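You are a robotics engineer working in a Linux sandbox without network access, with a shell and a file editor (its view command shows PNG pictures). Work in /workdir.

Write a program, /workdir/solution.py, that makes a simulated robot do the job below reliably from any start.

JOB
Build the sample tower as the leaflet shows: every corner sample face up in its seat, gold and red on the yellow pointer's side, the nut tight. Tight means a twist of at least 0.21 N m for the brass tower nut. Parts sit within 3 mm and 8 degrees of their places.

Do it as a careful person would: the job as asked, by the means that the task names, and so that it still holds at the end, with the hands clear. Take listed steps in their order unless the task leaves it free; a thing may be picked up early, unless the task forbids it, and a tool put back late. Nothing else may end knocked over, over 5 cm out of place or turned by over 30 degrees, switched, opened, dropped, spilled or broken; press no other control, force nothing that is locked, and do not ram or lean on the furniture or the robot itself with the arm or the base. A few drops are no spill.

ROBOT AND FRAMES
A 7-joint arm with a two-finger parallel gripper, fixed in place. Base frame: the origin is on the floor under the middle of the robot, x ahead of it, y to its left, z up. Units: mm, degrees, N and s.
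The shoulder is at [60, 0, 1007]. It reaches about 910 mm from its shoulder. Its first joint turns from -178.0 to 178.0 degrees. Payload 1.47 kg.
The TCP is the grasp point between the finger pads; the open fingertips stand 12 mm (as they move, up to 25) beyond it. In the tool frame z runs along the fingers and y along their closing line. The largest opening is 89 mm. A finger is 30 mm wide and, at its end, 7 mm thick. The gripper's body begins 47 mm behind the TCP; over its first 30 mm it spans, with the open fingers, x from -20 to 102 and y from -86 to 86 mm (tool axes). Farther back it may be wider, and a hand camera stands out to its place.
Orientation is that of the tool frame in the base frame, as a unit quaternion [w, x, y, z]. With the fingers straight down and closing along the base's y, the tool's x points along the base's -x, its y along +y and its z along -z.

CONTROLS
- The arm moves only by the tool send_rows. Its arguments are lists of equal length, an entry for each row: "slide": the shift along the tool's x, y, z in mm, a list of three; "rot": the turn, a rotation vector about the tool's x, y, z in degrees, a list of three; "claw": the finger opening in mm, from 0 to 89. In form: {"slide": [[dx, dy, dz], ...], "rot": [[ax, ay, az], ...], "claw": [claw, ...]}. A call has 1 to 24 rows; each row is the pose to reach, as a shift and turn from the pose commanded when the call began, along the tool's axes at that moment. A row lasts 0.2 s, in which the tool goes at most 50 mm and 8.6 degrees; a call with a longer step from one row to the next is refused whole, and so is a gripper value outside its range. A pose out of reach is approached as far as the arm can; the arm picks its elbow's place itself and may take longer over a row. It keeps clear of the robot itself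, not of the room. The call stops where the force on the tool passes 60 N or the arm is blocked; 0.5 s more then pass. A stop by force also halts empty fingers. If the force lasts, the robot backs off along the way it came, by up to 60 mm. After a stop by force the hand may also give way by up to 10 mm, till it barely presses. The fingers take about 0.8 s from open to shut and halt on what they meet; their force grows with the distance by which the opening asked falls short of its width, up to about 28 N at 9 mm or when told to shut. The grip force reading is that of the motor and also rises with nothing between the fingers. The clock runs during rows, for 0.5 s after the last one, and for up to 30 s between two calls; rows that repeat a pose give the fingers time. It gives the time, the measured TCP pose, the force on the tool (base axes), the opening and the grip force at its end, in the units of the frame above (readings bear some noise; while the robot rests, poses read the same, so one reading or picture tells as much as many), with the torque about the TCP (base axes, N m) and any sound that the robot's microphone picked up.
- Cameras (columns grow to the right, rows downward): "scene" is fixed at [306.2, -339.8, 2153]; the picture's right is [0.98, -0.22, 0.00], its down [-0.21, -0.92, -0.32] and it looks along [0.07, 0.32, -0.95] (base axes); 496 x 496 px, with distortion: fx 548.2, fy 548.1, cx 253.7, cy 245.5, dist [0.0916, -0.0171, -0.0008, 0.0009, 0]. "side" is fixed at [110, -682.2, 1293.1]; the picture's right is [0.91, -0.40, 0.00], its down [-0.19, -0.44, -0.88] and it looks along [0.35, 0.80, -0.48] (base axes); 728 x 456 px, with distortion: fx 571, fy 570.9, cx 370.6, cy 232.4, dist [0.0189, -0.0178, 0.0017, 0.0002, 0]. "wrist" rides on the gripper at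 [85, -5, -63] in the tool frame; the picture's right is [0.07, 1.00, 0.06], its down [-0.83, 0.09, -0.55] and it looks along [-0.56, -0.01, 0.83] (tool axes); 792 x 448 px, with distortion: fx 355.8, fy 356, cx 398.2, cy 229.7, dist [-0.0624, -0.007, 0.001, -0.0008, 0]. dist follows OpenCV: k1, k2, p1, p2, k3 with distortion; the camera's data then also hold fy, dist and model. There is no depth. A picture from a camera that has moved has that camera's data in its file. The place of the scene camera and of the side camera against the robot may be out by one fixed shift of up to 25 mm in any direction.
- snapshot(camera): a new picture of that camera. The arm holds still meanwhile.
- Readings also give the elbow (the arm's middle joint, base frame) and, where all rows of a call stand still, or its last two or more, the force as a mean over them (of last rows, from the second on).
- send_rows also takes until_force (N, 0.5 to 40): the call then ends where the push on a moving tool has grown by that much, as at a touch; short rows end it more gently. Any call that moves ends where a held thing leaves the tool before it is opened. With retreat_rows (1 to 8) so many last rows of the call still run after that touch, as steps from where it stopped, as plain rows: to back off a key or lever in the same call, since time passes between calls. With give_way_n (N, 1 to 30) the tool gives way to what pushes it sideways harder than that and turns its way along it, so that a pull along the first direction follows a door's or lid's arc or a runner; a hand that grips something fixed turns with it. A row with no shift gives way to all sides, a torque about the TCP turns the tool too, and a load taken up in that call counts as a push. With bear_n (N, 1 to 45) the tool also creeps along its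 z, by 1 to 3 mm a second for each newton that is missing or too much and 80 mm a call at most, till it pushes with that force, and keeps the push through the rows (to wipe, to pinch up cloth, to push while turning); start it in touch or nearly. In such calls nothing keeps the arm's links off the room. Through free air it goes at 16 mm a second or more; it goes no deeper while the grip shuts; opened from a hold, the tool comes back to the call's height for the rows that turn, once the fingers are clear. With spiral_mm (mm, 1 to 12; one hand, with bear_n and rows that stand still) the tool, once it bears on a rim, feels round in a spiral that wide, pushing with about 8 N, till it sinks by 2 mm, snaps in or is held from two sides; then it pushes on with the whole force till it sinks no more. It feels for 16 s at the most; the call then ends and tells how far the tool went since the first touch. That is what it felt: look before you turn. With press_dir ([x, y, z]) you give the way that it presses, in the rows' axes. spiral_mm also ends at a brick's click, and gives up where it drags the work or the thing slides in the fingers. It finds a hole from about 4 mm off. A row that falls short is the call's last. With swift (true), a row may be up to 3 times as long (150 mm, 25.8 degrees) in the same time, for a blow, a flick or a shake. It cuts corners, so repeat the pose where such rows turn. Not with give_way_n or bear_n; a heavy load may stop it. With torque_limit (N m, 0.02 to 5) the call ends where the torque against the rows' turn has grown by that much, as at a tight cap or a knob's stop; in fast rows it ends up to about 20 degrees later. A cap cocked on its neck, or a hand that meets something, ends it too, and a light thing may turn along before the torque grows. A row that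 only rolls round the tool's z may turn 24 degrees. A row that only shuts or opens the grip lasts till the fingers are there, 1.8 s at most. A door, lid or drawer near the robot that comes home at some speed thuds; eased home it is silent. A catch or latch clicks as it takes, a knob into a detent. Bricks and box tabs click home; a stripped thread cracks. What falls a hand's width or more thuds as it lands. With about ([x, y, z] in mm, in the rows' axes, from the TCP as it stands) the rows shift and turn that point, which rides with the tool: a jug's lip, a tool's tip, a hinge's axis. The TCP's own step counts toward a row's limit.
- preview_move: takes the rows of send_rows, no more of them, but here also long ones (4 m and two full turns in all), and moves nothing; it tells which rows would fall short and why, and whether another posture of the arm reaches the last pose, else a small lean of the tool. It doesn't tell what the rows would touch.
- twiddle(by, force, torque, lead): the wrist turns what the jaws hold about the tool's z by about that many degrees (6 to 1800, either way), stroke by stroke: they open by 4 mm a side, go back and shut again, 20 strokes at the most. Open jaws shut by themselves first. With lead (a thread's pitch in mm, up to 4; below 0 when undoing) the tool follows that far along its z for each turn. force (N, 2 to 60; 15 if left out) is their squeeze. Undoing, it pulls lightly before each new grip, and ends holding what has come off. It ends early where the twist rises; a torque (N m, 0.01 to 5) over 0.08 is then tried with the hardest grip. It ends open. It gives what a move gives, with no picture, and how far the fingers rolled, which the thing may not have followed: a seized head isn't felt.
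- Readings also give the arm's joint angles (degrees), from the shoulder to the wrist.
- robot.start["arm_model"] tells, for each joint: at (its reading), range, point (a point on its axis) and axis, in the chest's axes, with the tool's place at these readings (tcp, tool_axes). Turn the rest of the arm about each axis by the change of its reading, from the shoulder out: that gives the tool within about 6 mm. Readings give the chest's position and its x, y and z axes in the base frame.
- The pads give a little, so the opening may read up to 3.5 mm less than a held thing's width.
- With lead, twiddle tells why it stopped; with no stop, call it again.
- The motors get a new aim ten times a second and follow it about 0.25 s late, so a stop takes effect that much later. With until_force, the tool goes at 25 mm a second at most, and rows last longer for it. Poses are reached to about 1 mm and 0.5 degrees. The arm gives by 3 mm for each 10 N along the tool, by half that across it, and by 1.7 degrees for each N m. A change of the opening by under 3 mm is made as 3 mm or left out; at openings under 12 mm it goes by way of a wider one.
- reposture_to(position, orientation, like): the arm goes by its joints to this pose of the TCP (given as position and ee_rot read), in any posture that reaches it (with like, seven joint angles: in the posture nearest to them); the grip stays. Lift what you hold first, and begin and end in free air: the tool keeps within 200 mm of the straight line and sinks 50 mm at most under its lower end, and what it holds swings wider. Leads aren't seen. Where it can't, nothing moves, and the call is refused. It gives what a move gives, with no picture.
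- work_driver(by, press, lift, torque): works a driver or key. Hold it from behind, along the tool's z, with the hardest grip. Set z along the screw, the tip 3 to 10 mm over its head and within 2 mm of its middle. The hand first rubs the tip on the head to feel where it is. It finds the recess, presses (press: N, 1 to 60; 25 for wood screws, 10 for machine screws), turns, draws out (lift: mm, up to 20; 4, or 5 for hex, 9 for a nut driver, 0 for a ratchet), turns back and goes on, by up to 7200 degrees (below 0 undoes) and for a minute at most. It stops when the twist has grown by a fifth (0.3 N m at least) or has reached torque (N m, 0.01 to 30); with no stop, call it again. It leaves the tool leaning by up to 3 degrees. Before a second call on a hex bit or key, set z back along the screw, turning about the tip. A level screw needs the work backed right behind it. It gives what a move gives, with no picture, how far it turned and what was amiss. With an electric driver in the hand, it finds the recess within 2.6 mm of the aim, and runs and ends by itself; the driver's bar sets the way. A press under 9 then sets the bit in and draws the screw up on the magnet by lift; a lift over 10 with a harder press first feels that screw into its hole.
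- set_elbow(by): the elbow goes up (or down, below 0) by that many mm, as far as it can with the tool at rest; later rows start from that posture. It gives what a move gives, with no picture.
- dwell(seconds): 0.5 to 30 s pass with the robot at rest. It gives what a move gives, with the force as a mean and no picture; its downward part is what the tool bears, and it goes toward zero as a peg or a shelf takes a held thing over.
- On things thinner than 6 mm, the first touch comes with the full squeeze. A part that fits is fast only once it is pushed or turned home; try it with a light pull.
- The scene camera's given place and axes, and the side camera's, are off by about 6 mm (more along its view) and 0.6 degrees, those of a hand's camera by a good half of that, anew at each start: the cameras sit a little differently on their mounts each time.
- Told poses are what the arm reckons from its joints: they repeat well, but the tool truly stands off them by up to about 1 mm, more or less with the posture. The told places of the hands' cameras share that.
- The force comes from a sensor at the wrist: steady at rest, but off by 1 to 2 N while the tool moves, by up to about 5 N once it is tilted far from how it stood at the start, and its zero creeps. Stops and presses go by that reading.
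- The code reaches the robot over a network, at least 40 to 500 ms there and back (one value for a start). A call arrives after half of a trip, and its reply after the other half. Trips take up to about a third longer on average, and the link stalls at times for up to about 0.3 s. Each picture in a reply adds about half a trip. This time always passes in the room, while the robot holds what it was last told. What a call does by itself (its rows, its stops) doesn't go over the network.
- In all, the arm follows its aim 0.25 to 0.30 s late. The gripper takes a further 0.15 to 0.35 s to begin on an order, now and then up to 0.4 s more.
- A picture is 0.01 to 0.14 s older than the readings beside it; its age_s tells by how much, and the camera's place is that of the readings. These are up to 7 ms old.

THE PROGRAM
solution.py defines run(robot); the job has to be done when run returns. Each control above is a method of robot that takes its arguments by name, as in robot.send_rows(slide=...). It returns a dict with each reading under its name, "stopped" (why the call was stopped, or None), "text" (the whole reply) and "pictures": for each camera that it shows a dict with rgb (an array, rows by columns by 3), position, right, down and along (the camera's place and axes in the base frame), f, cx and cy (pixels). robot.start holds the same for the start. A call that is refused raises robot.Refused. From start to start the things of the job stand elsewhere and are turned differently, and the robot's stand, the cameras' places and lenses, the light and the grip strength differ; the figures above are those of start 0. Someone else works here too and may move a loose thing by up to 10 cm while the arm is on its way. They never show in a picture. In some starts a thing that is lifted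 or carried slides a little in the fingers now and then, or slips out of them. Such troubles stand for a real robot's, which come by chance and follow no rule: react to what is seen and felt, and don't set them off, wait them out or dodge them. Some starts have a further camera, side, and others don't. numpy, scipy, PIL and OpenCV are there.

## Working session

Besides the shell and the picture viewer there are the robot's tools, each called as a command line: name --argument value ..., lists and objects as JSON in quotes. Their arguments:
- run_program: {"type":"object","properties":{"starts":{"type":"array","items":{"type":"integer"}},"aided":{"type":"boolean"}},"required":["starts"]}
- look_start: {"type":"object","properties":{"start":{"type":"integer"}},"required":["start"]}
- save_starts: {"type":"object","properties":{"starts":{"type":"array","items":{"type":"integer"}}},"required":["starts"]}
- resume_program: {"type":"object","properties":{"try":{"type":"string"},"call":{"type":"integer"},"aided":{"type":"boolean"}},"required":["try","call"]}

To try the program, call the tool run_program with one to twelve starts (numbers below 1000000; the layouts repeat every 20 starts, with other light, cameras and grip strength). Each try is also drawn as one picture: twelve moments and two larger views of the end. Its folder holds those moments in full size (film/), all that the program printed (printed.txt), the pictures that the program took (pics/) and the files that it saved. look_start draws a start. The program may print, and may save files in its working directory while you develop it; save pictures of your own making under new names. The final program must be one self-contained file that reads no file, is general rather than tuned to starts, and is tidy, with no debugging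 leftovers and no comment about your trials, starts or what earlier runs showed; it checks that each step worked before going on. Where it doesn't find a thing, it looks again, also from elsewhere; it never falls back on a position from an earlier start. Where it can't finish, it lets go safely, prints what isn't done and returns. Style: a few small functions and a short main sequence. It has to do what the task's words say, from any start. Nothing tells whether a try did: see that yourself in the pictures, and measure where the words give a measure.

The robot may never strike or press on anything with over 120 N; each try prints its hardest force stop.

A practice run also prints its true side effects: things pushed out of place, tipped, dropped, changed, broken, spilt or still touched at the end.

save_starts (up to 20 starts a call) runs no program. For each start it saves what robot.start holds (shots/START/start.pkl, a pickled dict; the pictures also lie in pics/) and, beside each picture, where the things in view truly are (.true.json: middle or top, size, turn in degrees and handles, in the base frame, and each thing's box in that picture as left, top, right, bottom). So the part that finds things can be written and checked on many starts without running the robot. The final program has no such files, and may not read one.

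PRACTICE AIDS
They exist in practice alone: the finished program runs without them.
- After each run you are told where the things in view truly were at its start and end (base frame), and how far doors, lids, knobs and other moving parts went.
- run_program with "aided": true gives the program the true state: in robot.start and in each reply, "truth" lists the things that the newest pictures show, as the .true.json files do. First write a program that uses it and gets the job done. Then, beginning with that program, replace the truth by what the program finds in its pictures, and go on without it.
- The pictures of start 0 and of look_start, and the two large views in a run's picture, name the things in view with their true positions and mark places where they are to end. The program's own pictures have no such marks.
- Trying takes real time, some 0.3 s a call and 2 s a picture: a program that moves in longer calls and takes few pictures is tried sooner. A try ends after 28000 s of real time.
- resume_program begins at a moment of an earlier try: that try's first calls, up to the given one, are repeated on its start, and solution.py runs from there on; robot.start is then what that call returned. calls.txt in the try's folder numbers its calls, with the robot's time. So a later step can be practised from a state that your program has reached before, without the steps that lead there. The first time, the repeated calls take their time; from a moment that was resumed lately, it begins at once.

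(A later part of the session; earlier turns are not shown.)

run_program --starts '[1400,1401,1402,1406,1407,1411,1413,1414,1416,1418,1405,1410]'

```text
start 1400: the program ran to its end; ended at 1405 s after 671 calls; force stops 0; side effects: none; picture: runs/064_start1400/film.png
truly, at the start (base frame, mm): tower foot middle [438.0, 200.0, 839.0], turned -83.0 degrees; black sleeve middle [199.0, 603.0, 764.0], turned -172.0 degrees; large tier middle [432.0, 577.0, 764.0], turned -173.0 degrees; large gold corner sample middle [446.0, 13.0, 761.0], turned -21.0 degrees; large red corner sample middle [589.0, 95.0, 761.0], turned -135.0 degrees; large blue corner sample middle [362.0, -15.0, 761.0], turned -25.0 degrees; large white corner sample middle [525.0, 53.0, 761.0], turned -31.0 degrees; black sleeve middle [179.0, 507.0, 764.0], turned 48.0 degrees; medium tier middle [276.0, 345.0, 764.0], turned -160.0 degrees; medium gold corner sample middle [632.0, -72.0, 761.0], turned -80.0 degrees; medium red corner sample middle [406.0, -124.0, 761.0], turned -28.0 degrees; medium blue corner sample middle [535.0, -75.0, 761.0], turned 174.0 degrees; medium white corner sample middle [473.0, -84.0, 761.0], turned -27.0 degrees; black sleeve middle [247.0, 457.0, 764.0], turned -169.0 degrees; small tier middle [449.0, 380.0, 764.0], turned 8.0 degrees; small gold corner sample middle [562.0, -212.0, 760.0], turned -103.0 degrees
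truly, at the end (base frame, mm): tower foot middle [438.0, 200.0, 839.0], turned -83.0 degrees; black sleeve middle [452.0, 201.0, 864.0], turned 137.0 degrees; large tier middle [452.0, 202.0, 795.0], turned 97.0 degrees; large gold corner sample middle [402.0, 239.0, 798.0], turned -82.0 degrees; large red corner sample middle [414.0, 153.0, 798.0], turned 7.0 degrees; large blue corner sample middle [501.0, 164.0, 798.0], turned 98.0 degrees; large white corner sample middle [490.0, 250.0, 798.0], turned -172.0 degrees; black sleeve middle [452.0, 202.0, 818.0], turned -2.0 degrees; medium tier middle [452.0, 202.0, 841.0], turned -173.0 degrees; medium gold corner sample middle [412.0, 232.0, 843.0], turned -82.0 degrees; medium red corner sample middle [422.0, 162.0, 843.0], turned 8.0 degrees; medium blue corner sample middle [490.0, 172.0, 843.0], turned 97.0 degrees; medium white corner sample middle [482.0, 242.0, 843.0], turned -173.0 degrees; black sleeve middle [451.0, 201.0, 772.0], turned 153.0 degrees; small tier middle [452.0, 201.0, 887.0], turned 7.0 degrees; small gold corner sample middle [422.0, 225.0, 888.0], turned -83.0 degrees
! yield sleeve 14.46 [ 0.2 -0.5] @73
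! overview for large blue sample @146
! not there small white sample [600.2 531.3 760.2] @453
! overview for small white sample @453
The tower is built and the nut is tight.
wall 1375 cpu 120

start 1401: the program ran to its end; ended at 1418 s after 634 calls; force stops 0; side effects: none; picture: runs/064_start1401/film.png
truly, at the start (base frame, mm): tower foot middle [418.0, 158.0, 838.0], turned -63.0 degrees; black sleeve middle [198.0, 588.0, 759.0], turned -118.0 degrees; large tier middle [434.0, 528.0, 759.0], turned 85.0 degrees; large gold corner sample middle [388.0, -37.0, 757.0], turned 152.0 degrees; large red corner sample middle [581.0, 34.0, 757.0], turned 1.0 degrees; large blue corner sample middle [487.0, 17.0, 757.0], turned -56.0 degrees; large white corner sample middle [303.0, -8.0, 757.0], turned 146.0 degrees; black sleeve middle [208.0, 523.0, 759.0], turned 36.0 degrees; medium tier middle [267.0, 357.0, 759.0], turned 98.0 degrees; medium gold corner sample middle [357.0, -131.0, 756.0], turned -39.0 degrees; medium red corner sample middle [557.0, -78.0, 756.0], turned 8.0 degrees; medium blue corner sample middle [501.0, -139.0, 756.0], turned -51.0 degrees; medium white corner sample middle [427.0, -123.0, 756.0], turned -39.0 degrees; black sleeve middle [205.0, 466.0, 759.0], turned 122.0 degrees; small tier middle [434.0, 353.0, 759.0], turned 154.0 degrees; small gold corner sample middle [451.0, -202.0, 756.0], turned -71.0 degrees
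truly, at the end (base frame, mm): tower foot middle [416.0, 154.0, 838.0], turned -64.0 degrees; black sleeve middle [429.0, 160.0, 769.0], turned -168.0 degrees; large tier middle [429.0, 160.0, 793.0], turned 26.0 degrees; large gold corner sample middle [368.0, 182.0, 796.0], turned -64.0 degrees; large red corner sample middle [408.0, 100.0, 796.0], turned 26.0 degrees; large blue corner sample middle [491.0, 140.0, 796.0], turned 116.0 degrees; large white corner sample middle [450.0, 221.0, 796.0], turned -153.0 degrees; black sleeve middle [429.0, 162.0, 864.0], turned -14.0 degrees; medium tier middle [429.0, 161.0, 840.0], turned 25.0 degrees; medium gold corner sample middle [380.0, 178.0, 843.0], turned -65.0 degrees; medium red corner sample middle [411.0, 112.0, 843.0], turned 25.0 degrees; medium blue corner sample middle [478.0, 143.0, 843.0], turned 115.0 degrees; medium white corner sample middle [447.0, 209.0, 843.0], turned -156.0 degrees; black sleeve middle [429.0, 160.0, 816.0], turned 75.0 degrees; small tier middle [429.0, 160.0, 888.0], turned 114.0 degrees; small gold corner sample middle [391.0, 176.0, 890.0], turned -66.0 degrees
! 409.60 large gold sample : the large gold sample is no longer where it was [398. -15. 813.] 84.80 @186
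The tower is built and the nut is tight.
wall 1344 cpu 84

start 1402: the program ran to its end; ended at 1673 s after 718 calls; force stops 0; side effects: none; picture: runs/064_start1402/film.png
truly, at the start (base frame, mm): tower foot middle [545.0, 250.0, 847.0], turned -178.0 degrees; black sleeve middle [477.0, 682.0, 769.0], turned 6.0 degrees; large tier middle [655.0, 591.0, 769.0], turned 86.0 degrees; large gold corner sample middle [618.0, 32.0, 765.0], turned -47.0 degrees; large red corner sample middle [540.0, 49.0, 765.0], turned -29.0 degrees; large blue corner sample middle [445.0, 4.0, 765.0], turned 123.0 degrees; large white corner sample middle [686.0, 23.0, 765.0], turned -97.0 degrees; black sleeve middle [577.0, 486.0, 769.0], turned -50.0 degrees; medium tier middle [476.0, 428.0, 769.0], turned 89.0 degrees; medium gold corner sample middle [617.0, -66.0, 765.0], turned -77.0 degrees; medium red corner sample middle [456.0, -95.0, 765.0], turned 146.0 degrees; medium blue corner sample middle [676.0, -113.0, 765.0], turned 159.0 degrees; medium white corner sample middle [525.0, -109.0, 765.0], turned 121.0 degrees; black sleeve middle [474.0, 524.0, 769.0], turned 28.0 degrees; small tier middle [683.0, 428.0, 769.0], turned -176.0 degrees; small gold corner sample middle [463.0, -212.0, 764.0], turned 149.0 degrees
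truly, at the end (base frame, mm): tower foot middle [544.0, 250.0, 847.0], turned -178.0 degrees; black sleeve middle [545.0, 235.0, 873.0], turned -21.0 degrees; large tier middle [545.0, 235.0, 801.0], turned 2.0 degrees; large gold corner sample middle [589.0, 282.0, 804.0], turned -179.0 degrees; large red corner sample middle [497.0, 280.0, 804.0], turned -88.0 degrees; large blue corner sample middle [500.0, 188.0, 804.0], turned 3.0 degrees; large white corner sample middle [592.0, 191.0, 804.0], turned 91.0 degrees; black sleeve middle [545.0, 236.0, 825.0], turned -64.0 degrees; medium tier middle [545.0, 235.0, 849.0], turned 2.0 degrees; medium gold corner sample middle [581.0, 274.0, 852.0], turned -178.0 degrees; medium red corner sample middle [506.0, 271.0, 852.0], turned -88.0 degrees; medium blue corner sample middle [509.0, 197.0, 852.0], turned 2.0 degrees; medium white corner sample middle [583.0, 200.0, 852.0], turned 92.0 degrees; black sleeve middle [545.0, 235.0, 777.0], turned 29.0 degrees; small tier middle [545.0, 235.0, 897.0], turned 93.0 degrees; small gold corner sample middle [572.0, 266.0, 899.0], turned -177.0 degrees
! regrasp large tier 0.00 0.00 [582.1 594.  756.2] [ 0.  0. 38.] @93
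! 452.00 large red sample : the large red sample is no longer where it was [519.  60. 821.] 86.10 @198
! not there large red sample [540.4  48.9 764.8] @212
! 678.60 medium tier : the medium tier was not lifted [469. 428. 832.] 0.00 @297
! regrasp small white sample 16.33 0.00 [ 558.1 -102.   756.2] [ 0.  0. 38.] @504
The tower is built and the nut is tight.
wall 1532 cpu 90

start 1406: the program ran to its end; ended at 1371 s after 604 calls; force stops 0; side effects: none; picture: runs/064_start1406/film.png
truly, at the start (base frame, mm): tower foot middle [629.0, 26.0, 829.0], turned 76.0 degrees; black sleeve middle [496.0, 499.0, 753.0], turned -136.0 degrees; large tier middle [688.0, 388.0, 753.0], turned 84.0 degrees; large gold corner sample middle [591.0, -117.0, 750.0], turned 10.0 degrees; large red corner sample middle [633.0, -189.0, 750.0], turned 58.0 degrees; large blue corner sample middle [496.0, -130.0, 750.0], turned 126.0 degrees; large white corner sample middle [445.0, -75.0, 750.0], turned -56.0 degrees; black sleeve middle [481.0, 467.0, 753.0], turned 135.0 degrees; medium tier middle [500.0, 260.0, 753.0], turned 85.0 degrees; medium gold corner sample middle [549.0, -259.0, 750.0], turned -66.0 degrees; medium red corner sample middle [621.0, -294.0, 750.0], turned -78.0 degrees; medium blue corner sample middle [373.0, -171.0, 750.0], turned 73.0 degrees; medium white corner sample middle [478.0, -222.0, 750.0], turned -101.0 degrees; black sleeve middle [559.0, 355.0, 753.0], turned 5.0 degrees; small tier middle [698.0, 226.0, 753.0], turned 85.0 degrees; small gold corner sample middle [579.0, -362.0, 749.0], turned -135.0 degrees
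truly, at the end (base frame, mm): tower foot middle [629.0, 26.0, 829.0], turned 76.0 degrees; black sleeve middle [615.0, 30.0, 854.0], turned -179.0 degrees; large tier middle [615.0, 30.0, 785.0], turned 76.0 degrees; large gold corner sample middle [647.0, -24.0, 788.0], turned 77.0 degrees; large red corner sample middle [669.0, 62.0, 788.0], turned 165.0 degrees; large blue corner sample middle [583.0, 84.0, 788.0], turned -104.0 degrees; large white corner sample middle [561.0, -2.0, 788.0], turned -14.0 degrees; black sleeve middle [615.0, 30.0, 808.0], turned 107.0 degrees; medium tier middle [615.0, 30.0, 831.0], turned 77.0 degrees; medium gold corner sample middle [642.0, -13.0, 834.0], turned 77.0 degrees; medium red corner sample middle [658.0, 56.0, 834.0], turned 167.0 degrees; medium blue corner sample middle [588.0, 72.0, 834.0], turned -103.0 degrees; medium white corner sample middle [572.0, 4.0, 834.0], turned -13.0 degrees; black sleeve middle [615.0, 30.0, 762.0], turned -24.0 degrees; small tier middle [615.0, 30.0, 877.0], turned -14.0 degrees; small gold corner sample middle [635.0, -4.0, 879.0], turned 76.0 degrees
The tower is built and the nut is tight.
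wall 1313 cpu 71

start 1407: the program ran to its end; ended at 1449 s after 654 calls; force stops 0; side effects: none; picture: runs/064_start1407/film.png
truly, at the start (base frame, mm): tower foot middle [385.0, 195.0, 835.0], turned -91.0 degrees; black sleeve middle [184.0, 596.0, 753.0], turned -171.0 degrees; large tier middle [403.0, 551.0, 762.0], turned 104.0 degrees; large gold corner sample middle [509.0, 52.0, 760.0], turned 133.0 degrees; large red corner sample middle [439.0, 39.0, 760.0], turned 142.0 degrees; large blue corner sample middle [314.0, 28.0, 760.0], turned 155.0 degrees; large white corner sample middle [377.0, 13.0, 760.0], turned 111.0 degrees; black sleeve middle [213.0, 512.0, 762.0], turned -157.0 degrees; medium tier middle [280.0, 344.0, 762.0], turned 108.0 degrees; medium gold corner sample middle [399.0, -85.0, 759.0], turned 128.0 degrees; medium red corner sample middle [355.0, -86.0, 759.0], turned -51.0 degrees; medium blue corner sample middle [477.0, -53.0, 759.0], turned -38.0 degrees; medium white corner sample middle [555.0, -42.0, 759.0], turned -46.0 degrees; black sleeve middle [211.0, 453.0, 762.0], turned 95.0 degrees; small tier middle [477.0, 401.0, 762.0], turned 107.0 degrees; small gold corner sample middle [295.0, -225.0, 752.0], turned 23.0 degrees
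truly, at the end (base frame, mm): tower foot middle [385.0, 195.0, 835.0], turned -91.0 degrees; black sleeve middle [399.0, 196.0, 815.0], turned 140.0 degrees; large tier middle [399.0, 195.0, 792.0], turned 177.0 degrees; large gold corner sample middle [360.0, 240.0, 795.0], turned -93.0 degrees; large red corner sample middle [354.0, 155.0, 795.0], turned -3.0 degrees; large blue corner sample middle [439.0, 150.0, 795.0], turned 87.0 degrees; large white corner sample middle [444.0, 235.0, 795.0], turned 177.0 degrees; black sleeve middle [400.0, 195.0, 859.0], turned 156.0 degrees; medium tier middle [399.0, 195.0, 837.0], turned 88.0 degrees; medium gold corner sample middle [367.0, 230.0, 839.0], turned -92.0 degrees; medium red corner sample middle [365.0, 161.0, 839.0], turned -2.0 degrees; medium blue corner sample middle [433.0, 160.0, 839.0], turned 88.0 degrees; medium white corner sample middle [434.0, 229.0, 839.0], turned 178.0 degrees; black sleeve middle [400.0, 195.0, 770.0], turned 63.0 degrees; small tier middle [400.0, 195.0, 881.0], turned 88.0 degrees; small gold corner sample middle [373.0, 223.0, 883.0], turned -93.0 degrees
The tower is built and the nut is tight.
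wall 1532 cpu 104

start 1411: the program ran to its end; ended at 1496 s after 612 calls; force stops 0; side effects: none; picture: runs/064_start1411/film.png
truly, at the start (base frame, mm): tower foot middle [596.0, 203.0, 823.0], turned -103.0 degrees; black sleeve middle [397.0, 604.0, 741.0], turned 160.0 degrees; large tier middle [664.0, 530.0, 751.0], turned 71.0 degrees; large gold corner sample middle [521.0, 46.0, 747.0], turned 137.0 degrees; large red corner sample middle [707.0, 52.0, 747.0], turned 176.0 degrees; large blue corner sample middle [632.0, 26.0, 747.0], turned -16.0 degrees; large white corner sample middle [433.0, 29.0, 747.0], turned 151.0 degrees; black sleeve middle [582.0, 447.0, 751.0], turned 6.0 degrees; medium tier middle [462.0, 439.0, 751.0], turned -21.0 degrees; medium gold corner sample middle [596.0, -98.0, 747.0], turned 10.0 degrees; medium red corner sample middle [682.0, -126.0, 747.0], turned 99.0 degrees; medium blue corner sample middle [494.0, -67.0, 747.0], turned 143.0 degrees; medium white corner sample middle [436.0, -87.0, 747.0], turned 80.0 degrees; black sleeve middle [452.0, 580.0, 751.0], turned 3.0 degrees; small tier middle [643.0, 372.0, 751.0], turned -18.0 degrees; small gold corner sample middle [422.0, -197.0, 746.0], turned -93.0 degrees
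truly, at the end (base frame, mm): tower foot middle [597.0, 203.0, 823.0], turned -103.0 degrees; black sleeve middle [610.0, 199.0, 848.0], turned 118.0 degrees; large tier middle [610.0, 200.0, 781.0], turned 77.0 degrees; large gold corner sample middle [579.0, 252.0, 783.0], turned -103.0 degrees; large red corner sample middle [558.0, 168.0, 783.0], turned -13.0 degrees; large blue corner sample middle [641.0, 149.0, 783.0], turned 77.0 degrees; large white corner sample middle [662.0, 232.0, 783.0], turned 167.0 degrees; black sleeve middle [610.0, 201.0, 803.0], turned -7.0 degrees; medium tier middle [610.0, 200.0, 825.0], turned -13.0 degrees; medium gold corner sample middle [585.0, 241.0, 828.0], turned -104.0 degrees; medium red corner sample middle [569.0, 175.0, 828.0], turned -13.0 degrees; medium blue corner sample middle [635.0, 159.0, 828.0], turned 77.0 degrees; medium white corner sample middle [651.0, 225.0, 828.0], turned 167.0 degrees; black sleeve middle [610.0, 201.0, 758.0], turned -36.0 degrees; small tier middle [610.0, 200.0, 870.0], turned -14.0 degrees; small gold corner sample middle [591.0, 232.0, 872.0], turned -102.0 degrees
The tower is built and the nut is tight.
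wall 1463 cpu 97

start 1413: the program ran to its end; ended at 1413 s after 657 calls; force stops 0; side effects: none; picture: runs/064_start1413/film.png
truly, at the start (base frame, mm): tower foot middle [465.0, 246.0, 828.0], turned -75.0 degrees; black sleeve middle [182.0, 603.0, 752.0], turned 145.0 degrees; large tier middle [455.0, 606.0, 752.0], turned 113.0 degrees; large gold corner sample middle [498.0, 107.0, 749.0], turned -52.0 degrees; large red corner sample middle [651.0, 108.0, 749.0], turned -179.0 degrees; large blue corner sample middle [576.0, 107.0, 749.0], turned -20.0 degrees; large white corner sample middle [405.0, 70.0, 749.0], turned 111.0 degrees; black sleeve middle [200.0, 553.0, 752.0], turned -4.0 degrees; medium tier middle [316.0, 393.0, 752.0], turned -151.0 degrees; medium gold corner sample middle [433.0, -72.0, 749.0], turned -90.0 degrees; medium red corner sample middle [664.0, -6.0, 749.0], turned -73.0 degrees; medium blue corner sample middle [512.0, -12.0, 749.0], turned -36.0 degrees; medium white corner sample middle [593.0, -47.0, 749.0], turned -75.0 degrees; black sleeve middle [231.0, 515.0, 752.0], turned -161.0 degrees; small tier middle [481.0, 428.0, 752.0], turned -90.0 degrees; small gold corner sample middle [381.0, -135.0, 748.0], turned -50.0 degrees
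truly, at the end (base frame, mm): tower foot middle [466.0, 247.0, 828.0], turned -75.0 degrees; black sleeve middle [480.0, 251.0, 853.0], turned 100.0 degrees; large tier middle [480.0, 251.0, 783.0], turned 105.0 degrees; large gold corner sample middle [425.0, 282.0, 786.0], turned -76.0 degrees; large red corner sample middle [448.0, 197.0, 786.0], turned 14.0 degrees; large blue corner sample middle [534.0, 220.0, 786.0], turned 105.0 degrees; large white corner sample middle [512.0, 305.0, 786.0], turned -165.0 degrees; black sleeve middle [480.0, 250.0, 807.0], turned -53.0 degrees; medium tier middle [480.0, 251.0, 830.0], turned -165.0 degrees; medium gold corner sample middle [436.0, 277.0, 832.0], turned -76.0 degrees; medium red corner sample middle [454.0, 207.0, 832.0], turned 15.0 degrees; medium blue corner sample middle [523.0, 225.0, 832.0], turned 105.0 degrees; medium white corner sample middle [505.0, 295.0, 832.0], turned -165.0 degrees; black sleeve middle [480.0, 250.0, 760.0], turned 172.0 degrees; small tier middle [480.0, 251.0, 876.0], turned -166.0 degrees; small gold corner sample middle [446.0, 271.0, 878.0], turned -75.0 degrees
! 333.60 large red sample : the arm did not get where it should (stopped in row 18: the held thing [595. 151. 969.] 18.80 @151
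! 986.70 small red sample : the arm did not get where it should (stopped in row 10: the held thing [558.   4. 809.] 17.30 @489
The tower is built and the nut is tight.
wall 1461 cpu 120

start 1414: the program ran to its end; ended at 1655 s after 670 calls; force stops 0; side effects: none; picture: runs/064_start1414/film.png
truly, at the start (base frame, mm): tower foot middle [482.0, 39.0, 826.0], turned -81.0 degrees; black sleeve middle [286.0, 473.0, 742.0], turned 94.0 degrees; large tier middle [534.0, 433.0, 752.0], turned -80.0 degrees; large gold corner sample middle [422.0, -137.0, 749.0], turned 124.0 degrees; large red corner sample middle [600.0, -73.0, 749.0], turned -26.0 degrees; large blue corner sample middle [366.0, -150.0, 749.0], turned -82.0 degrees; large white corner sample middle [517.0, -146.0, 749.0], turned -79.0 degrees; black sleeve middle [350.0, 418.0, 752.0], turned -29.0 degrees; medium tier middle [384.0, 249.0, 752.0], turned -85.0 degrees; medium gold corner sample middle [360.0, -240.0, 748.0], turned -162.0 degrees; medium red corner sample middle [453.0, -253.0, 748.0], turned -53.0 degrees; medium blue corner sample middle [528.0, -248.0, 748.0], turned -42.0 degrees; medium white corner sample middle [587.0, -234.0, 748.0], turned 18.0 degrees; black sleeve middle [316.0, 384.0, 752.0], turned -21.0 degrees; small tier middle [539.0, 226.0, 752.0], turned -117.0 degrees; small gold corner sample middle [329.0, -390.0, 746.0], turned -88.0 degrees
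truly, at the end (base frame, mm): tower foot middle [482.0, 39.0, 826.0], turned -81.0 degrees; black sleeve middle [496.0, 41.0, 851.0], turned 11.0 degrees; large tier middle [496.0, 41.0, 782.0], turned -82.0 degrees; large gold corner sample middle [447.0, 78.0, 785.0], turned -82.0 degrees; large red corner sample middle [459.0, -9.0, 785.0], turned 8.0 degrees; large blue corner sample middle [545.0, 4.0, 785.0], turned 99.0 degrees; large white corner sample middle [534.0, 90.0, 785.0], turned -172.0 degrees; black sleeve middle [495.0, 41.0, 759.0], turned -35.0 degrees; medium tier middle [496.0, 41.0, 828.0], turned -81.0 degrees; medium gold corner sample middle [456.0, 71.0, 830.0], turned -82.0 degrees; medium red corner sample middle [466.0, 0.0, 830.0], turned 9.0 degrees; medium blue corner sample middle [536.0, 11.0, 830.0], turned 99.0 degrees; medium white corner sample middle [525.0, 81.0, 830.0], turned -171.0 degrees; black sleeve middle [496.0, 41.0, 805.0], turned -73.0 degrees; small tier middle [496.0, 41.0, 873.0], turned -172.0 degrees; small gold corner sample middle [465.0, 64.0, 875.0], turned -82.0 degrees
! 265.60 large white sample : the arm did not get where it should (stopped in row 1: the held thing  [ 495. -150.  804.] 21.20 @10
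! 683.60 medium white sample : the medium white sample was not lifted [ 593. -251.  807.] 40.40 @285
The tower is built and the nut is tight.
wall 1542 cpu 90

start 1416: the program ran to its end; ended at 1441 s after 669 calls; force stops 0; side effects: none; picture: runs/064_start1416/film.png
truly, at the start (base frame, mm): tower foot middle [472.0, 335.0, 832.0], turned 16.0 degrees; black sleeve middle [244.0, 762.0, 759.0], turned -139.0 degrees; large tier middle [464.0, 752.0, 759.0], turned -112.0 degrees; large gold corner sample middle [529.0, 156.0, 756.0], turned 134.0 degrees; large red corner sample middle [619.0, 231.0, 756.0], turned -103.0 degrees; large blue corner sample middle [380.0, 121.0, 756.0], turned -171.0 degrees; large white corner sample middle [448.0, 137.0, 756.0], turned 129.0 degrees; black sleeve middle [244.0, 675.0, 759.0], turned -42.0 degrees; medium tier middle [307.0, 537.0, 759.0], turned -94.0 degrees; medium gold corner sample middle [435.0, 26.0, 755.0], turned 112.0 degrees; medium red corner sample middle [508.0, 50.0, 755.0], turned -8.0 degrees; medium blue corner sample middle [556.0, 58.0, 755.0], turned 178.0 degrees; medium white corner sample middle [625.0, 92.0, 755.0], turned -178.0 degrees; black sleeve middle [406.0, 518.0, 759.0], turned 92.0 degrees; small tier middle [496.0, 567.0, 759.0], turned -97.0 degrees; small gold corner sample middle [418.0, -87.0, 755.0], turned 76.0 degrees
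truly, at the end (base frame, mm): tower foot middle [472.0, 335.0, 832.0], turned 16.0 degrees; black sleeve middle [469.0, 348.0, 811.0], turned -178.0 degrees; large tier middle [469.0, 348.0, 789.0], turned -74.0 degrees; large gold corner sample middle [440.0, 295.0, 792.0], turned 16.0 degrees; large red corner sample middle [522.0, 319.0, 792.0], turned 105.0 degrees; large blue corner sample middle [499.0, 401.0, 792.0], turned -165.0 degrees; large white corner sample middle [416.0, 378.0, 792.0], turned -74.0 degrees; black sleeve middle [469.0, 347.0, 766.0], turned -87.0 degrees; medium tier middle [469.0, 348.0, 833.0], turned -165.0 degrees; medium gold corner sample middle [445.0, 306.0, 836.0], turned 15.0 degrees; medium red corner sample middle [511.0, 324.0, 836.0], turned 105.0 degrees; medium blue corner sample middle [494.0, 390.0, 836.0], turned -165.0 degrees; medium white corner sample middle [427.0, 373.0, 836.0], turned -75.0 degrees; black sleeve middle [469.0, 348.0, 856.0], turned 76.0 degrees; small tier middle [469.0, 348.0, 878.0], turned -164.0 degrees; small gold corner sample middle [450.0, 315.0, 880.0], turned 16.0 degrees
! yield sleeve 31.21 [0.1 0.1] @67
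! regrasp large tier 0.00 0.00 [461.9 737.9 747.7] [ 0.  0. 38.] @81
! weak small white sample at [524.  -59.6 748.7] tilt 0.00 0.68 @419
! not there small white sample [524.  -59.5 756.3] @419
! 962.10 small red sample : the arm did not get where it should (stopped in row 15: the held thing [566. 189. 863.] 0.00 @484
! 1043.40 small gold sample : the small gold sample is no longer where it was [ 416. -100.  818.] 54.80 @529
The tower is built and the nut is tight.
wall 1487 cpu 97

start 1418: the program ran to its end; ended at 1445 s after 619 calls; force stops 0; side effects: none; picture: runs/064_start1418/film.png
truly, at the start (base frame, mm): tower foot middle [448.0, 163.0, 837.0], turned 72.0 degrees; black sleeve middle [178.0, 507.0, 762.0], turned -143.0 degrees; large tier middle [412.0, 551.0, 762.0], turned 77.0 degrees; large gold corner sample middle [403.0, -9.0, 759.0], turned -43.0 degrees; large red corner sample middle [566.0, -76.0, 759.0], turned 82.0 degrees; large blue corner sample middle [298.0, -68.0, 759.0], turned 150.0 degrees; large white corner sample middle [479.0, -34.0, 759.0], turned -88.0 degrees; black sleeve middle [295.0, 441.0, 762.0], turned -143.0 degrees; medium tier middle [267.0, 322.0, 762.0], turned 100.0 degrees; medium gold corner sample middle [576.0, -192.0, 758.0], turned -102.0 degrees; medium red corner sample middle [485.0, -115.0, 758.0], turned 118.0 degrees; medium blue corner sample middle [401.0, -143.0, 758.0], turned 131.0 degrees; medium white corner sample middle [352.0, -149.0, 758.0], turned -37.0 degrees; black sleeve middle [247.0, 415.0, 762.0], turned -66.0 degrees; small tier middle [466.0, 352.0, 762.0], turned 12.0 degrees; small gold corner sample middle [413.0, -279.0, 758.0], turned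 131.0 degrees
truly, at the end (base frame, mm): tower foot middle [448.0, 163.0, 837.0], turned 72.0 degrees; black sleeve middle [435.0, 167.0, 770.0], turned 169.0 degrees; large tier middle [434.0, 167.0, 793.0], turned -17.0 degrees; large gold corner sample middle [463.0, 112.0, 795.0], turned 73.0 degrees; large red corner sample middle [489.0, 195.0, 795.0], turned 163.0 degrees; large blue corner sample middle [405.0, 221.0, 795.0], turned -107.0 degrees; large white corner sample middle [379.0, 137.0, 795.0], turned -17.0 degrees; black sleeve middle [434.0, 167.0, 815.0], turned -175.0 degrees; medium tier middle [434.0, 167.0, 838.0], turned 72.0 degrees; medium gold corner sample middle [457.0, 123.0, 841.0], turned 74.0 degrees; medium red corner sample middle [478.0, 190.0, 841.0], turned 162.0 degrees; medium blue corner sample middle [412.0, 212.0, 841.0], turned -108.0 degrees; medium white corner sample middle [390.0, 144.0, 841.0], turned -18.0 degrees; black sleeve middle [434.0, 167.0, 861.0], turned -113.0 degrees; small tier middle [434.0, 167.0, 884.0], turned -18.0 degrees; small gold corner sample middle [451.0, 132.0, 886.0], turned 72.0 degrees
The tower is built and the nut is tight.
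wall 1338 cpu 69

start 1405: the program ran to its end; ended at 1492 s after 621 calls; force stops 0; side effects: none; picture: runs/064_start1405/film.png
truly, at the start (base frame, mm): tower foot middle [582.0, 289.0, 838.0], turned -64.0 degrees; black sleeve middle [326.0, 696.0, 755.0], turned -38.0 degrees; large tier middle [583.0, 658.0, 763.0], turned 101.0 degrees; large gold corner sample middle [515.0, 98.0, 761.0], turned -37.0 degrees; large red corner sample middle [714.0, 102.0, 757.0], turned -73.0 degrees; large blue corner sample middle [556.0, 79.0, 761.0], turned 141.0 degrees; large white corner sample middle [435.0, 60.0, 761.0], turned -147.0 degrees; black sleeve middle [331.0, 610.0, 763.0], turned -135.0 degrees; medium tier middle [435.0, 442.0, 763.0], turned -65.0 degrees; medium gold corner sample middle [446.0, -62.0, 760.0], turned 131.0 degrees; medium red corner sample middle [605.0, 0.0, 760.0], turned -27.0 degrees; medium blue corner sample middle [519.0, -35.0, 760.0], turned 132.0 degrees; medium white corner sample middle [688.0, -14.0, 760.0], turned -63.0 degrees; black sleeve middle [380.0, 540.0, 763.0], turned 152.0 degrees; small tier middle [656.0, 491.0, 763.0], turned 16.0 degrees; small gold corner sample middle [541.0, -137.0, 760.0], turned -162.0 degrees
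truly, at the end (base frame, mm): tower foot middle [582.0, 289.0, 838.0], turned -64.0 degrees; black sleeve middle [595.0, 294.0, 862.0], turned -72.0 degrees; large tier middle [595.0, 295.0, 794.0], turned 25.0 degrees; large gold corner sample middle [537.0, 316.0, 797.0], turned -65.0 degrees; large red corner sample middle [574.0, 236.0, 797.0], turned 25.0 degrees; large blue corner sample middle [653.0, 273.0, 797.0], turned 115.0 degrees; large white corner sample middle [616.0, 352.0, 797.0], turned -154.0 degrees; black sleeve middle [594.0, 294.0, 772.0], turned -171.0 degrees; medium tier middle [595.0, 295.0, 840.0], turned -64.0 degrees; medium gold corner sample middle [548.0, 312.0, 842.0], turned -65.0 degrees; medium red corner sample middle [578.0, 248.0, 842.0], turned 26.0 degrees; medium blue corner sample middle [641.0, 278.0, 842.0], turned 115.0 degrees; medium white corner sample middle [612.0, 341.0, 842.0], turned -154.0 degrees; black sleeve middle [595.0, 294.0, 817.0], turned 113.0 degrees; small tier middle [594.0, 294.0, 885.0], turned -66.0 degrees; small gold corner sample middle [558.0, 308.0, 887.0], turned -64.0 degrees
! regrasp large tier 0.00 0.00 [582.  617.9 752.1] [ 0.  0. 38.] @81
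The tower is built and the nut is tight.
wall 1497 cpu 71

start 1410: the program ran to its end; ended at 1675 s after 709 calls; force stops 0; side effects: none; picture: runs/064_start1410/film.png
truly, at the start (base frame, mm): tower foot middle [519.0, 73.0, 843.0], turned -114.0 degrees; black sleeve middle [448.0, 493.0, 766.0], turned -131.0 degrees; large tier middle [665.0, 379.0, 766.0], turned 85.0 degrees; large gold corner sample middle [437.0, -100.0, 763.0], turned -46.0 degrees; large red corner sample middle [350.0, -68.0, 763.0], turned 60.0 degrees; large blue corner sample middle [507.0, -114.0, 763.0], turned -39.0 degrees; large white corner sample middle [587.0, -112.0, 763.0], turned -35.0 degrees; black sleeve middle [457.0, 431.0, 766.0], turned -19.0 degrees; medium tier middle [436.0, 282.0, 766.0], turned 159.0 degrees; medium gold corner sample middle [566.0, -228.0, 762.0], turned 159.0 degrees; medium red corner sample middle [326.0, -172.0, 762.0], turned 147.0 degrees; medium blue corner sample middle [397.0, -219.0, 762.0], turned 104.0 degrees; medium white corner sample middle [486.0, -213.0, 762.0], turned 100.0 degrees; black sleeve middle [454.0, 380.0, 766.0], turned -100.0 degrees; small tier middle [588.0, 227.0, 766.0], turned 3.0 degrees; small gold corner sample middle [318.0, -319.0, 762.0], turned -2.0 degrees
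truly, at the end (base frame, mm): tower foot middle [520.0, 73.0, 843.0], turned -114.0 degrees; black sleeve middle [532.0, 66.0, 774.0], turned 175.0 degrees; large tier middle [533.0, 66.0, 798.0], turned 64.0 degrees; large gold corner sample middle [512.0, 126.0, 801.0], turned -115.0 degrees; large red corner sample middle [473.0, 45.0, 801.0], turned -25.0 degrees; large blue corner sample middle [554.0, 7.0, 801.0], turned 65.0 degrees; large white corner sample middle [593.0, 87.0, 801.0], turned 155.0 degrees; black sleeve middle [533.0, 66.0, 821.0], turned -57.0 degrees; medium tier middle [533.0, 67.0, 845.0], turned 155.0 degrees; medium gold corner sample middle [516.0, 115.0, 847.0], turned -115.0 degrees; medium red corner sample middle [485.0, 49.0, 847.0], turned -25.0 degrees; medium blue corner sample middle [551.0, 19.0, 847.0], turned 65.0 degrees; medium white corner sample middle [581.0, 85.0, 847.0], turned 155.0 degrees; black sleeve middle [533.0, 67.0, 868.0], turned -138.0 degrees; small tier middle [533.0, 67.0, 892.0], turned -25.0 degrees; small gold corner sample middle [519.0, 104.0, 894.0], turned -114.0 degrees
! yield sleeve 9.11 [-0.5  0.8] @233
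! 893.60 sleeve : the sleeve is no longer where it was [459. 377. 826.] 39.10 @380
! not there sleeve [454.8 380.1 766.2] @393
! 1169.70 small red sample : the arm did not get where it should (stopped in row 9: the held thing  [ 490. -106.  916.] 0.00 @510
! 1315.90 header : the header was not lifted [536. 444. 827.] 0.00 @584
! regrasp header 90.00 0.00 [438.2 330.  754.2] [ 0.  0. 38.] @602
The tower is built and the nut is tight.
wall 1575 cpu 98
```

```bash
cd /workdir && for d in runs/064_start*; do echo "$d strokes $(grep -c '  twiddle' $d/trace.txt) stops: $(grep '  twiddle' $d/trace.txt | grep 'twist at' | awk '{print $2}' | tr '\n' ' ')"; grep -E "  (tighten)" $d/trace.txt | sed -E 's/stopped in row ([0-9]+)[^[]*/STOP\1 /' | awk '{print "   ",$0}' | cut -c1-130;  grep "  turned" $d/trace.txt | sed -E 's/.* ([-0-9.]+) *\].*/\1/' | tr '\n' ' '; echo; done
```

```text
runs/064_start1400 strokes 10 stops: 108.00 0.00 
      tighten 0.30 4.87 STOP9 [ 0.6  0.4 -0.   0.1  0.1  7.8] [-1.7 -1.2  1.6] -0.10 30.10 @656
      tighten 0.33 4.89 STOP7 [-0.2 -0.   0.8 -0.1 -0.4  1.9] [-1.5 -0.2  1.2] -0.36 30.10 @663
-0.4 -0. 0. 
runs/064_start1401 strokes 10 stops: 37.00 
      tighten 0.30 6.11 None [ 0.4  0.5  0.5 -0.2  0.1 19.3] [-0.4  1.5  5.8] 0.22 31.40 @611
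      tighten 0.30 6.27 STOP9 [0.3 0.2 0.  0.1 0.1 7. ] [ 0.9  2.3 -0.6] -0.14 31.40 @618
      tighten 0.33 6.44 STOP7 [ 0.6  0.5 -0.  -0.5  0.1  4.5] [-0.1  1.2  0. ] -0.12 31.40 @625
-1.6 -0.2 0.2 -0.2 
runs/064_start1402 strokes 11 stops: 37.00 
      tighten 0.30 7.12 None [-0.2  0.4 -0.2 -0.1  0.1 11.7] [0.  0.3 7.2] 0.19 31.70 @696
      tighten 0.30 7.87 STOP9 [ 0.7  0.1  0.5 -0.1  0.1  6.5] [-0.8 -0.5  1.1] -0.17 31.70 @703
      tighten 0.33 8.00 STOP7 [ 0.3  1.2 -0.9 -0.1  0.2  2.4] [ 2.1  0.9 -0.2] -0.30 31.70 @710
-2.6 -0.7 -0.1 0.5 
runs/064_start1405 strokes 13 stops: 27.00 
      tighten 0.30 5.81 None [-0.4  0.4 -0.1  0.1  0.2 19.6] [-2.1 -1.6  6.1] 0.19 29.60 @599
      tighten 0.30 5.97 STOP11 [ 0.5  0.2  0.1 -0.2  0.1  9.8] [ 0.1 -0.1  0.4] -0.09 29.60 @606
      tighten 0.33 6.01 STOP7 [ 1.1  0.4  0.9 -0.1  0.1  2.6] [-0.3  0.9  0.2] -0.08 30.00 @613
-1.3 -0.2 -0. -0.1 
runs/064_start1406 strokes 10 stops: 153.00 0.00 
      tighten 0.30 4.66 STOP14 [ 0.3  0.5 -0.  -0.1 -0.1 17. ] [1.8 0.3 0.3] -0.14 30.40 @589
      tighten 0.33 4.76 STOP7 [ 0.1  0.5 -0.3  0.1  0.3  2.8] [1.6 0.3 0.6] -0.33 30.40 @596
-0.2 0.1 -0.1 
runs/064_start1407 strokes 13 stops: 1.00 
      tighten 0.30 4.55 None [ 0.3 -0.1  0.1 -0.1  0.1 19.2] [-1.6 -2.8  4.5] 0.21 29.00 @632
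      tighten 0.30 5.06 STOP12 [-0.5 -0.2 -0.1 -0.1  0.1 12.7] [-0.5 -0.6  0.6] -0.15 29.00 @639
      tighten 0.33 5.14 None [-0.2  0.1 -0.3 -0.1 -0.2 11.5] [-2.1 -0.7  6. ] 0.27 29.00 @646
-0. -0.5 -0.1 -0.1 
runs/064_start1410 strokes 9 stops: 1.00 
      tighten 0.30 5.11 None [ 0.1  0.2  0.2 -0.2 -0.1 19.3] [-1.3 -1.8  5.7] 0.20 30.80 @687
      tighten 0.30 5.32 STOP7 [ 0.5 -0.3  0.1 -0.2 -0.1  3.7] [ 1.  -0.2  1. ] -0.16 30.80 @694
      tighten 0.33 5.32 STOP8 [ 0.4  0.  -0.2 -0.4 -0.2  6.7] [ 1.6 -0.7  0.8] -0.05 30.80 @701
-0.6 -0.2 0. 0. 
runs/064_start1411 strokes 10 stops: 132.00 1.00 
      tighten 0.30 4.74 None [ 1.3  0.4 -0.6 -0.6  0.2 19.2] [-0.2 -0.1  4.2] 0.26 29.30 @589
      tighten 0.33 5.02 None [ 0.7 -0.2  0.3 -0.1  0.2 11.5] [-2.3 -0.3  4.3] 0.21 29.60 @596
      tighten 0.33 5.54 None [ 1.5  0.4  0.8  0.3  0.  11.2] [-1.  -1.   5.1] 0.32 29.30 @603
-0.2 -0.3 -0.5 -0.1 
runs/064_start1413 strokes 11 stops: 84.00 0.00 
      tighten 0.30 4.80 STOP11 [ 0.2 -0.1 -0.2 -0.1 -0.5 12.8] [-0.1 -0.3 -0.1] -0.27 30.80 @635
      tighten 0.33 4.81 None [ 1.4  0.2  0.6 -0.6  0.1 11.7] [-2.2 -0.2  4. ] 0.08 30.40 @642
      tighten 0.33 5.22 STOP8 [ 0.8 -0.1  1.1 -0.2  0.   4.5] [-0.8  0.  -0.4] -0.05 30.40 @649
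-0.3 0. -0.4 -0.4 
runs/064_start1414 strokes 10 stops: 11.00 
      tighten 0.30 5.25 None [ 0.7 -0.   1.   0.3  0.  19.2] [-3.8  1.2  5.5] 0.27 29.60 @634
      tighten 0.33 5.38 None [ 1.1 -0.1  0.7  0.1  0.4 11.5] [-1.9  2.4  4.9] 0.19 30.40 @641
      tighten 0.33 5.87 None [ 0.5  0.1  1.6  0.1  0.2 12.2] [-0.9  0.7  4.1] 0.08 30.00 @648
      tighten 0.33 5.89 None [ 1.5 -0.1  1.  -0.1  0.1 11.5] [-1.1 -1.   5.7] 0.23 30.00 @655
      tighten 0.33 5.91 None [ 1.1 -0.3  1.3 -0.1  0.3 11.1] [-1. -1.  6.] 0.28 29.60 @662
-0.7 0.1 -0.5 0. -0. -0.2 
runs/064_start1416 strokes 13 stops: 106.00 1.00 
      tighten 0.30 4.75 None [ 0.2 -0.3 -0.   0.2  0.  19.5] [-3.7 -0.8  3.5] 0.21 29.60 @647
      tighten 0.30 5.00 STOP8 [-0.  -0.2  0.1  0.2  0.   7. ] [-0.2  1.8  2.1] -0.29 29.60 @654
      tighten 0.33 5.14 STOP7 [ 0.7 -0.4  0.  -0.2  0.   2.4] [0.1 1.7 1.3] -0.34 29.60 @661
-0.3 -0.3 -0.1 -0. 
runs/064_start1418 strokes 12 stops: 154.00 0.00 
      tighten 0.30 4.70 STOP12 [ 0.1 -0.5  0.2  0.1  0.1 11.8] [-0.7 -0.6 -0.4] -0.09 30.10 @604
      tighten 0.33 4.83 None [ 0.4 -0.4  1.3 -0.2  0.  11.2] [-4.  -0.8  4.8] 0.25 30.40 @611
-0.2 0.1 -0.6 
```

View /workdir/runs/064_start1401/film.png

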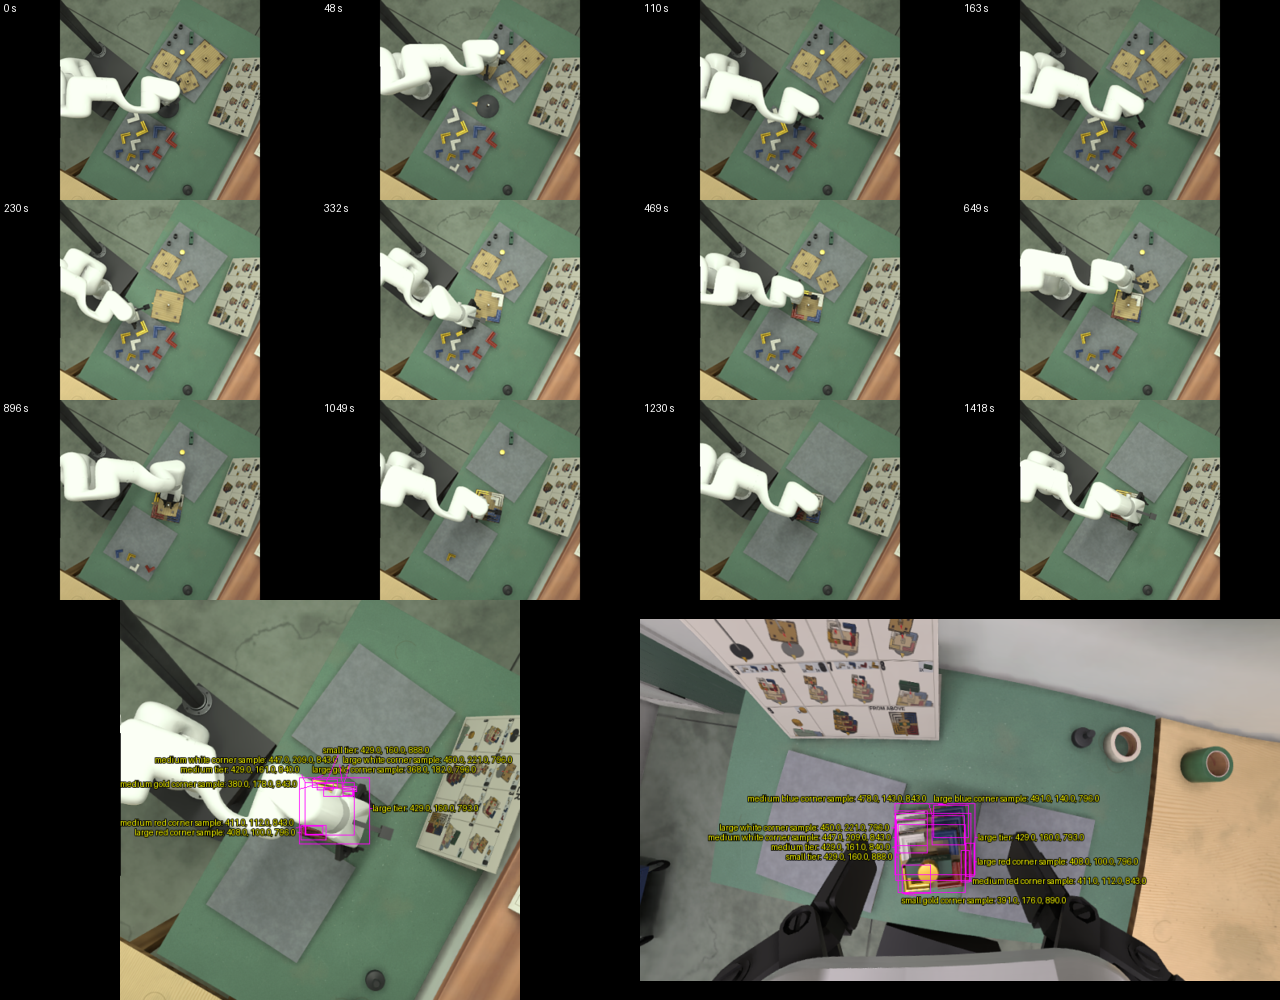

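```bash
cd /workdir && grep -E "  (started|pull|twiddle|turned)" runs/064_start1401/trace.txt | sed 's/the twist at the wrist rose to the torque asked for/STOP/' | cut -c1-170; for d in runs/064_start* ; do grep -m1 "  turned" $d/trace.txt; done; echo; for d in runs/061_start* ; do grep -m1 "  turned" $d/trace.txt; done; grep "  tower" runs/064_start1401/trace.txt | cut -c1-60 | awk '{printf "%s;", $0}' | cut -c1-1500
```

```text
  started [430.1 164.2 960.9] [0.9 4.8 3.8] [ -9.  -13.8  31.  130.4   7.6  61.7  96.6] None @573
  pull [-2.4 -2.1  0. ] [-1.7  0.  -1.4] stopped in row 8: the force on the tool chang @574
  twiddle 200.00 None [428.1 158.2 960.3] 960.70 956.30 [-0.3  0.8 -1.1] [ -6. -14.  27. 132.   8.  61. 118.] 1213.30 47.90 @578
  twiddle 200.00 None [428.2 158.4 959.3] 959.87 956.30 [-0.5  0.9 -0.9] [ -3. -14.  25. 131.   7.  62. 119.] 1229.50 47.20 @581
  twiddle 200.00 None [428.5 158.5 958.7] 959.03 956.30 [-0.3  0.6 -1. ] [ -2. -14.  24. 131.   6.  61. 120.] 1246.10 47.90 @584
  twiddle 200.00 None [428.2 159.  957. ] 958.20 956.30 [-0.3  0.8 -0.9] [ -2. -14.  23. 132.   6.  61. 120.] 1262.40 47.20 @587
  twiddle 200.00 None [428.5 158.7 956.6] 957.37 956.30 [-0.4  0.7 -0.9] [ -1. -13.  23. 132.   6.  61. 120.] 1278.90 47.90 @590
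  twiddle 200.00 None [428.5 158.5 956.8] 957.30 956.30 [-0.2  0.8 -0.7] [ -1. -13.  22. 132.   6.  61. 120.] 1295.80 47.50 @593
  twiddle 200.00 None [428.9 159.4 956.8] 957.30 956.30 [-0.4  1.  -0.6] [ -1. -13.  23. 132.   6.  61. 120.] 1312.40 47.50 @596
  twiddle 200.00 None [428.8 158.6 956.7] 957.30 956.30 [-0.1  1.3 -0.7] [ -0. -13.  22. 132.   6.  61. 120.] 1328.90 47.90 @599
  twiddle 200.00 None [429.7 158.7 957.2] 957.30 956.30 [-0.3  1.3 -0.8] [  0. -13.  22. 131.   5.  61. 121.] 1345.80 47.20 @602
  twiddle 37.00 STOP [429.4 160.3 957.9] 957.30 956.30 [-0.4  1.4 -0.9] [ 20. -12.   4. 131.   1.  61. -72.] 1367.00 47.90 @605
  turned [ 2.4  3.9  0.1  0.   0.  -1.6] 0.80 @607
  turned [ 0.5 -0.2  0.2  0.   0.  -0.2] 0.80 @614
  turned [ 0.6 -0.2 -0.   0.   0.   0.2] 0.72 @621
  turned [-0.6  0.2  0.1  0.   0.  -0.2] 0.71 @628
  turned [ 0.1  0.  -0.4  0.   0.  -0.4] 0.69 @652
  turned [ 2.4  3.9  0.1  0.   0.  -1.6] 0.80 @607
  turned [-0.1  0.  -0.1  0.   0.  -2.6] 0.55 @692
  turned [ 0.9  0.4 -0.2  0.   0.  -1.3] 0.80 @595
  turned [-0.1 -0.1 -0.   0.   0.  -0.2] 0.78 @585
  turned [-0.1 -0.9  0.4  0.   0.  -0. ] 0.64 @628
  turned [ 0.1  0.3 -0.1  0.   0.  -0.6] 0.81 @683
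  turned [ 0.1  0.6 -0.3  0.   0.  -0.2] 0.81 @585
  turned [-0.2  0.5  0.1  0.   0.  -0.3] 0.74 @631
  turned [ 0.2  0.4 -0.1  0.   0.  -0.7] 0.76 @630
  turned [ 0.3  0.2 -0.   0.   0.  -0.3] 0.62 @643
  turned [-0.1  0.2 -0.4  0.   0.  -0.2] 0.78 @600

  turned [ 0.4  0.1 -0.   0.   0.   3.6] 0.59 @591
  turned [ 0.   0.3 -0.2  0.   0.  -0.5] 0.78 @589
  turned [0.1 0.2 0.1 0.  0.  0.3] 0.73 @603
  turned [ 0.8  1.1 -0.2  0.   0.  -0.5] 0.73 @591
  turned [ 1.8  0.3 -0.3  0.   0.  -0.1] 0.82 @576
  turned [-0.1  0.2  0.1  0.   0.  -1.3] 0.79 @646
  turned [ 0.   0.6 -0.3  0.   0.  -0.8] 0.74 @807
  turned [-0.3 -0.2 -0.1  0.   0.  -0.3] 0.76 @588
  turned [-0.   0.4 -0.2  0.   0.  -0. ] 0.78 @624
  turned [ 0.7  0.6 -0.2  0.   0.   0.2] 0.76 @555
  turned [-0.   0.5  0.2  0.   0.  -0. ] 0.72 @637
  turned [ 0.1  0.2 -0.1  0.   0.  -0.3] 0.86 @572
  tower [-0.2  0.1 -0.3  0.   0.  -0. ] 0.86 0.92 0.90 #18 @;  tower [ 0.2 -0.3 -0.1  0.   0.   0.1] 0.84 0.87 #25 @74;  tower [-0.2  0.5  0.3  0.   0.  -0.2] 0.83 0.90 #34 @99;  tower [ 0.4  0.3 -0.2  0.   0.   0. ] 0.83 0.85 #44 @125;  tower [ 0.1 -0.6  0.   0.   0.   0.3] 0.82 0.88 #54 @151;  tower [-0.2  0.3 -0.4  0.   0.  -0. ] 0.88 0.90 #64 @177;  tower [0.2 0.2 0.1 0.  0.  0.1] 0.90 0.87 #70 @194;  tower [-0.1  0.2  0.2  0.   0.  -0.2] 0.88 0.89 #80 @222;  tower [-0.1 -0.3  0.   0.   0.   0. ] 0.83 0.85 #88 @245;  tower [ 0.2 -0.   0.1  0.   0.   0.2] 0.87 0.89 #97 @268;  tower [-0.1  0.3 -0.1  0.   0.  -0. ] 0.83 0.88 #107 @298;  tower [-0.1 -0.6 -0.4  0.   0.  -0.2] 0.93 0.79 #117 @327;  tower [-0.3 -0.   0.3  0.   0.   0.2] 0.91 0.82 #127 @352;  tower [-0.4  0.2  0.1  0.   0.  -0.8] 0.86 0.92 #137 @376;  tower [ 0.2 -0.5 -0.1  0.   0.  -0.2] 0.81 0.87 #145 @400;  tower [-0.1  0.5  0.6  0.   0.   0.2] 0.88 0.88 #154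 @427;  tower [ 0.5  0.1 -0.2  0.   0.  -0.5] 0.78 0.92 #164 @454;  tower [ 0.3 -0.3 -0.3  0.   0.  -0. ] 0.91 0.78 #174 @485;  tower [-0.3 -0.   0.1  0.   0.   0.3] 0.91 0.84 #184 @508;  tower [ 0.5  0.  -0.3  0.   0.  -0.4] 0.82 0.89 #194 @534;  tower [ 0.  -0.1  0.1  0.   0.   0.2] 0.82 0.83 #202 @556;  tower [ 0.3 -0.6 -0.3  0.   0.  -0.3] 0.81 0.79 #210 @633;
```

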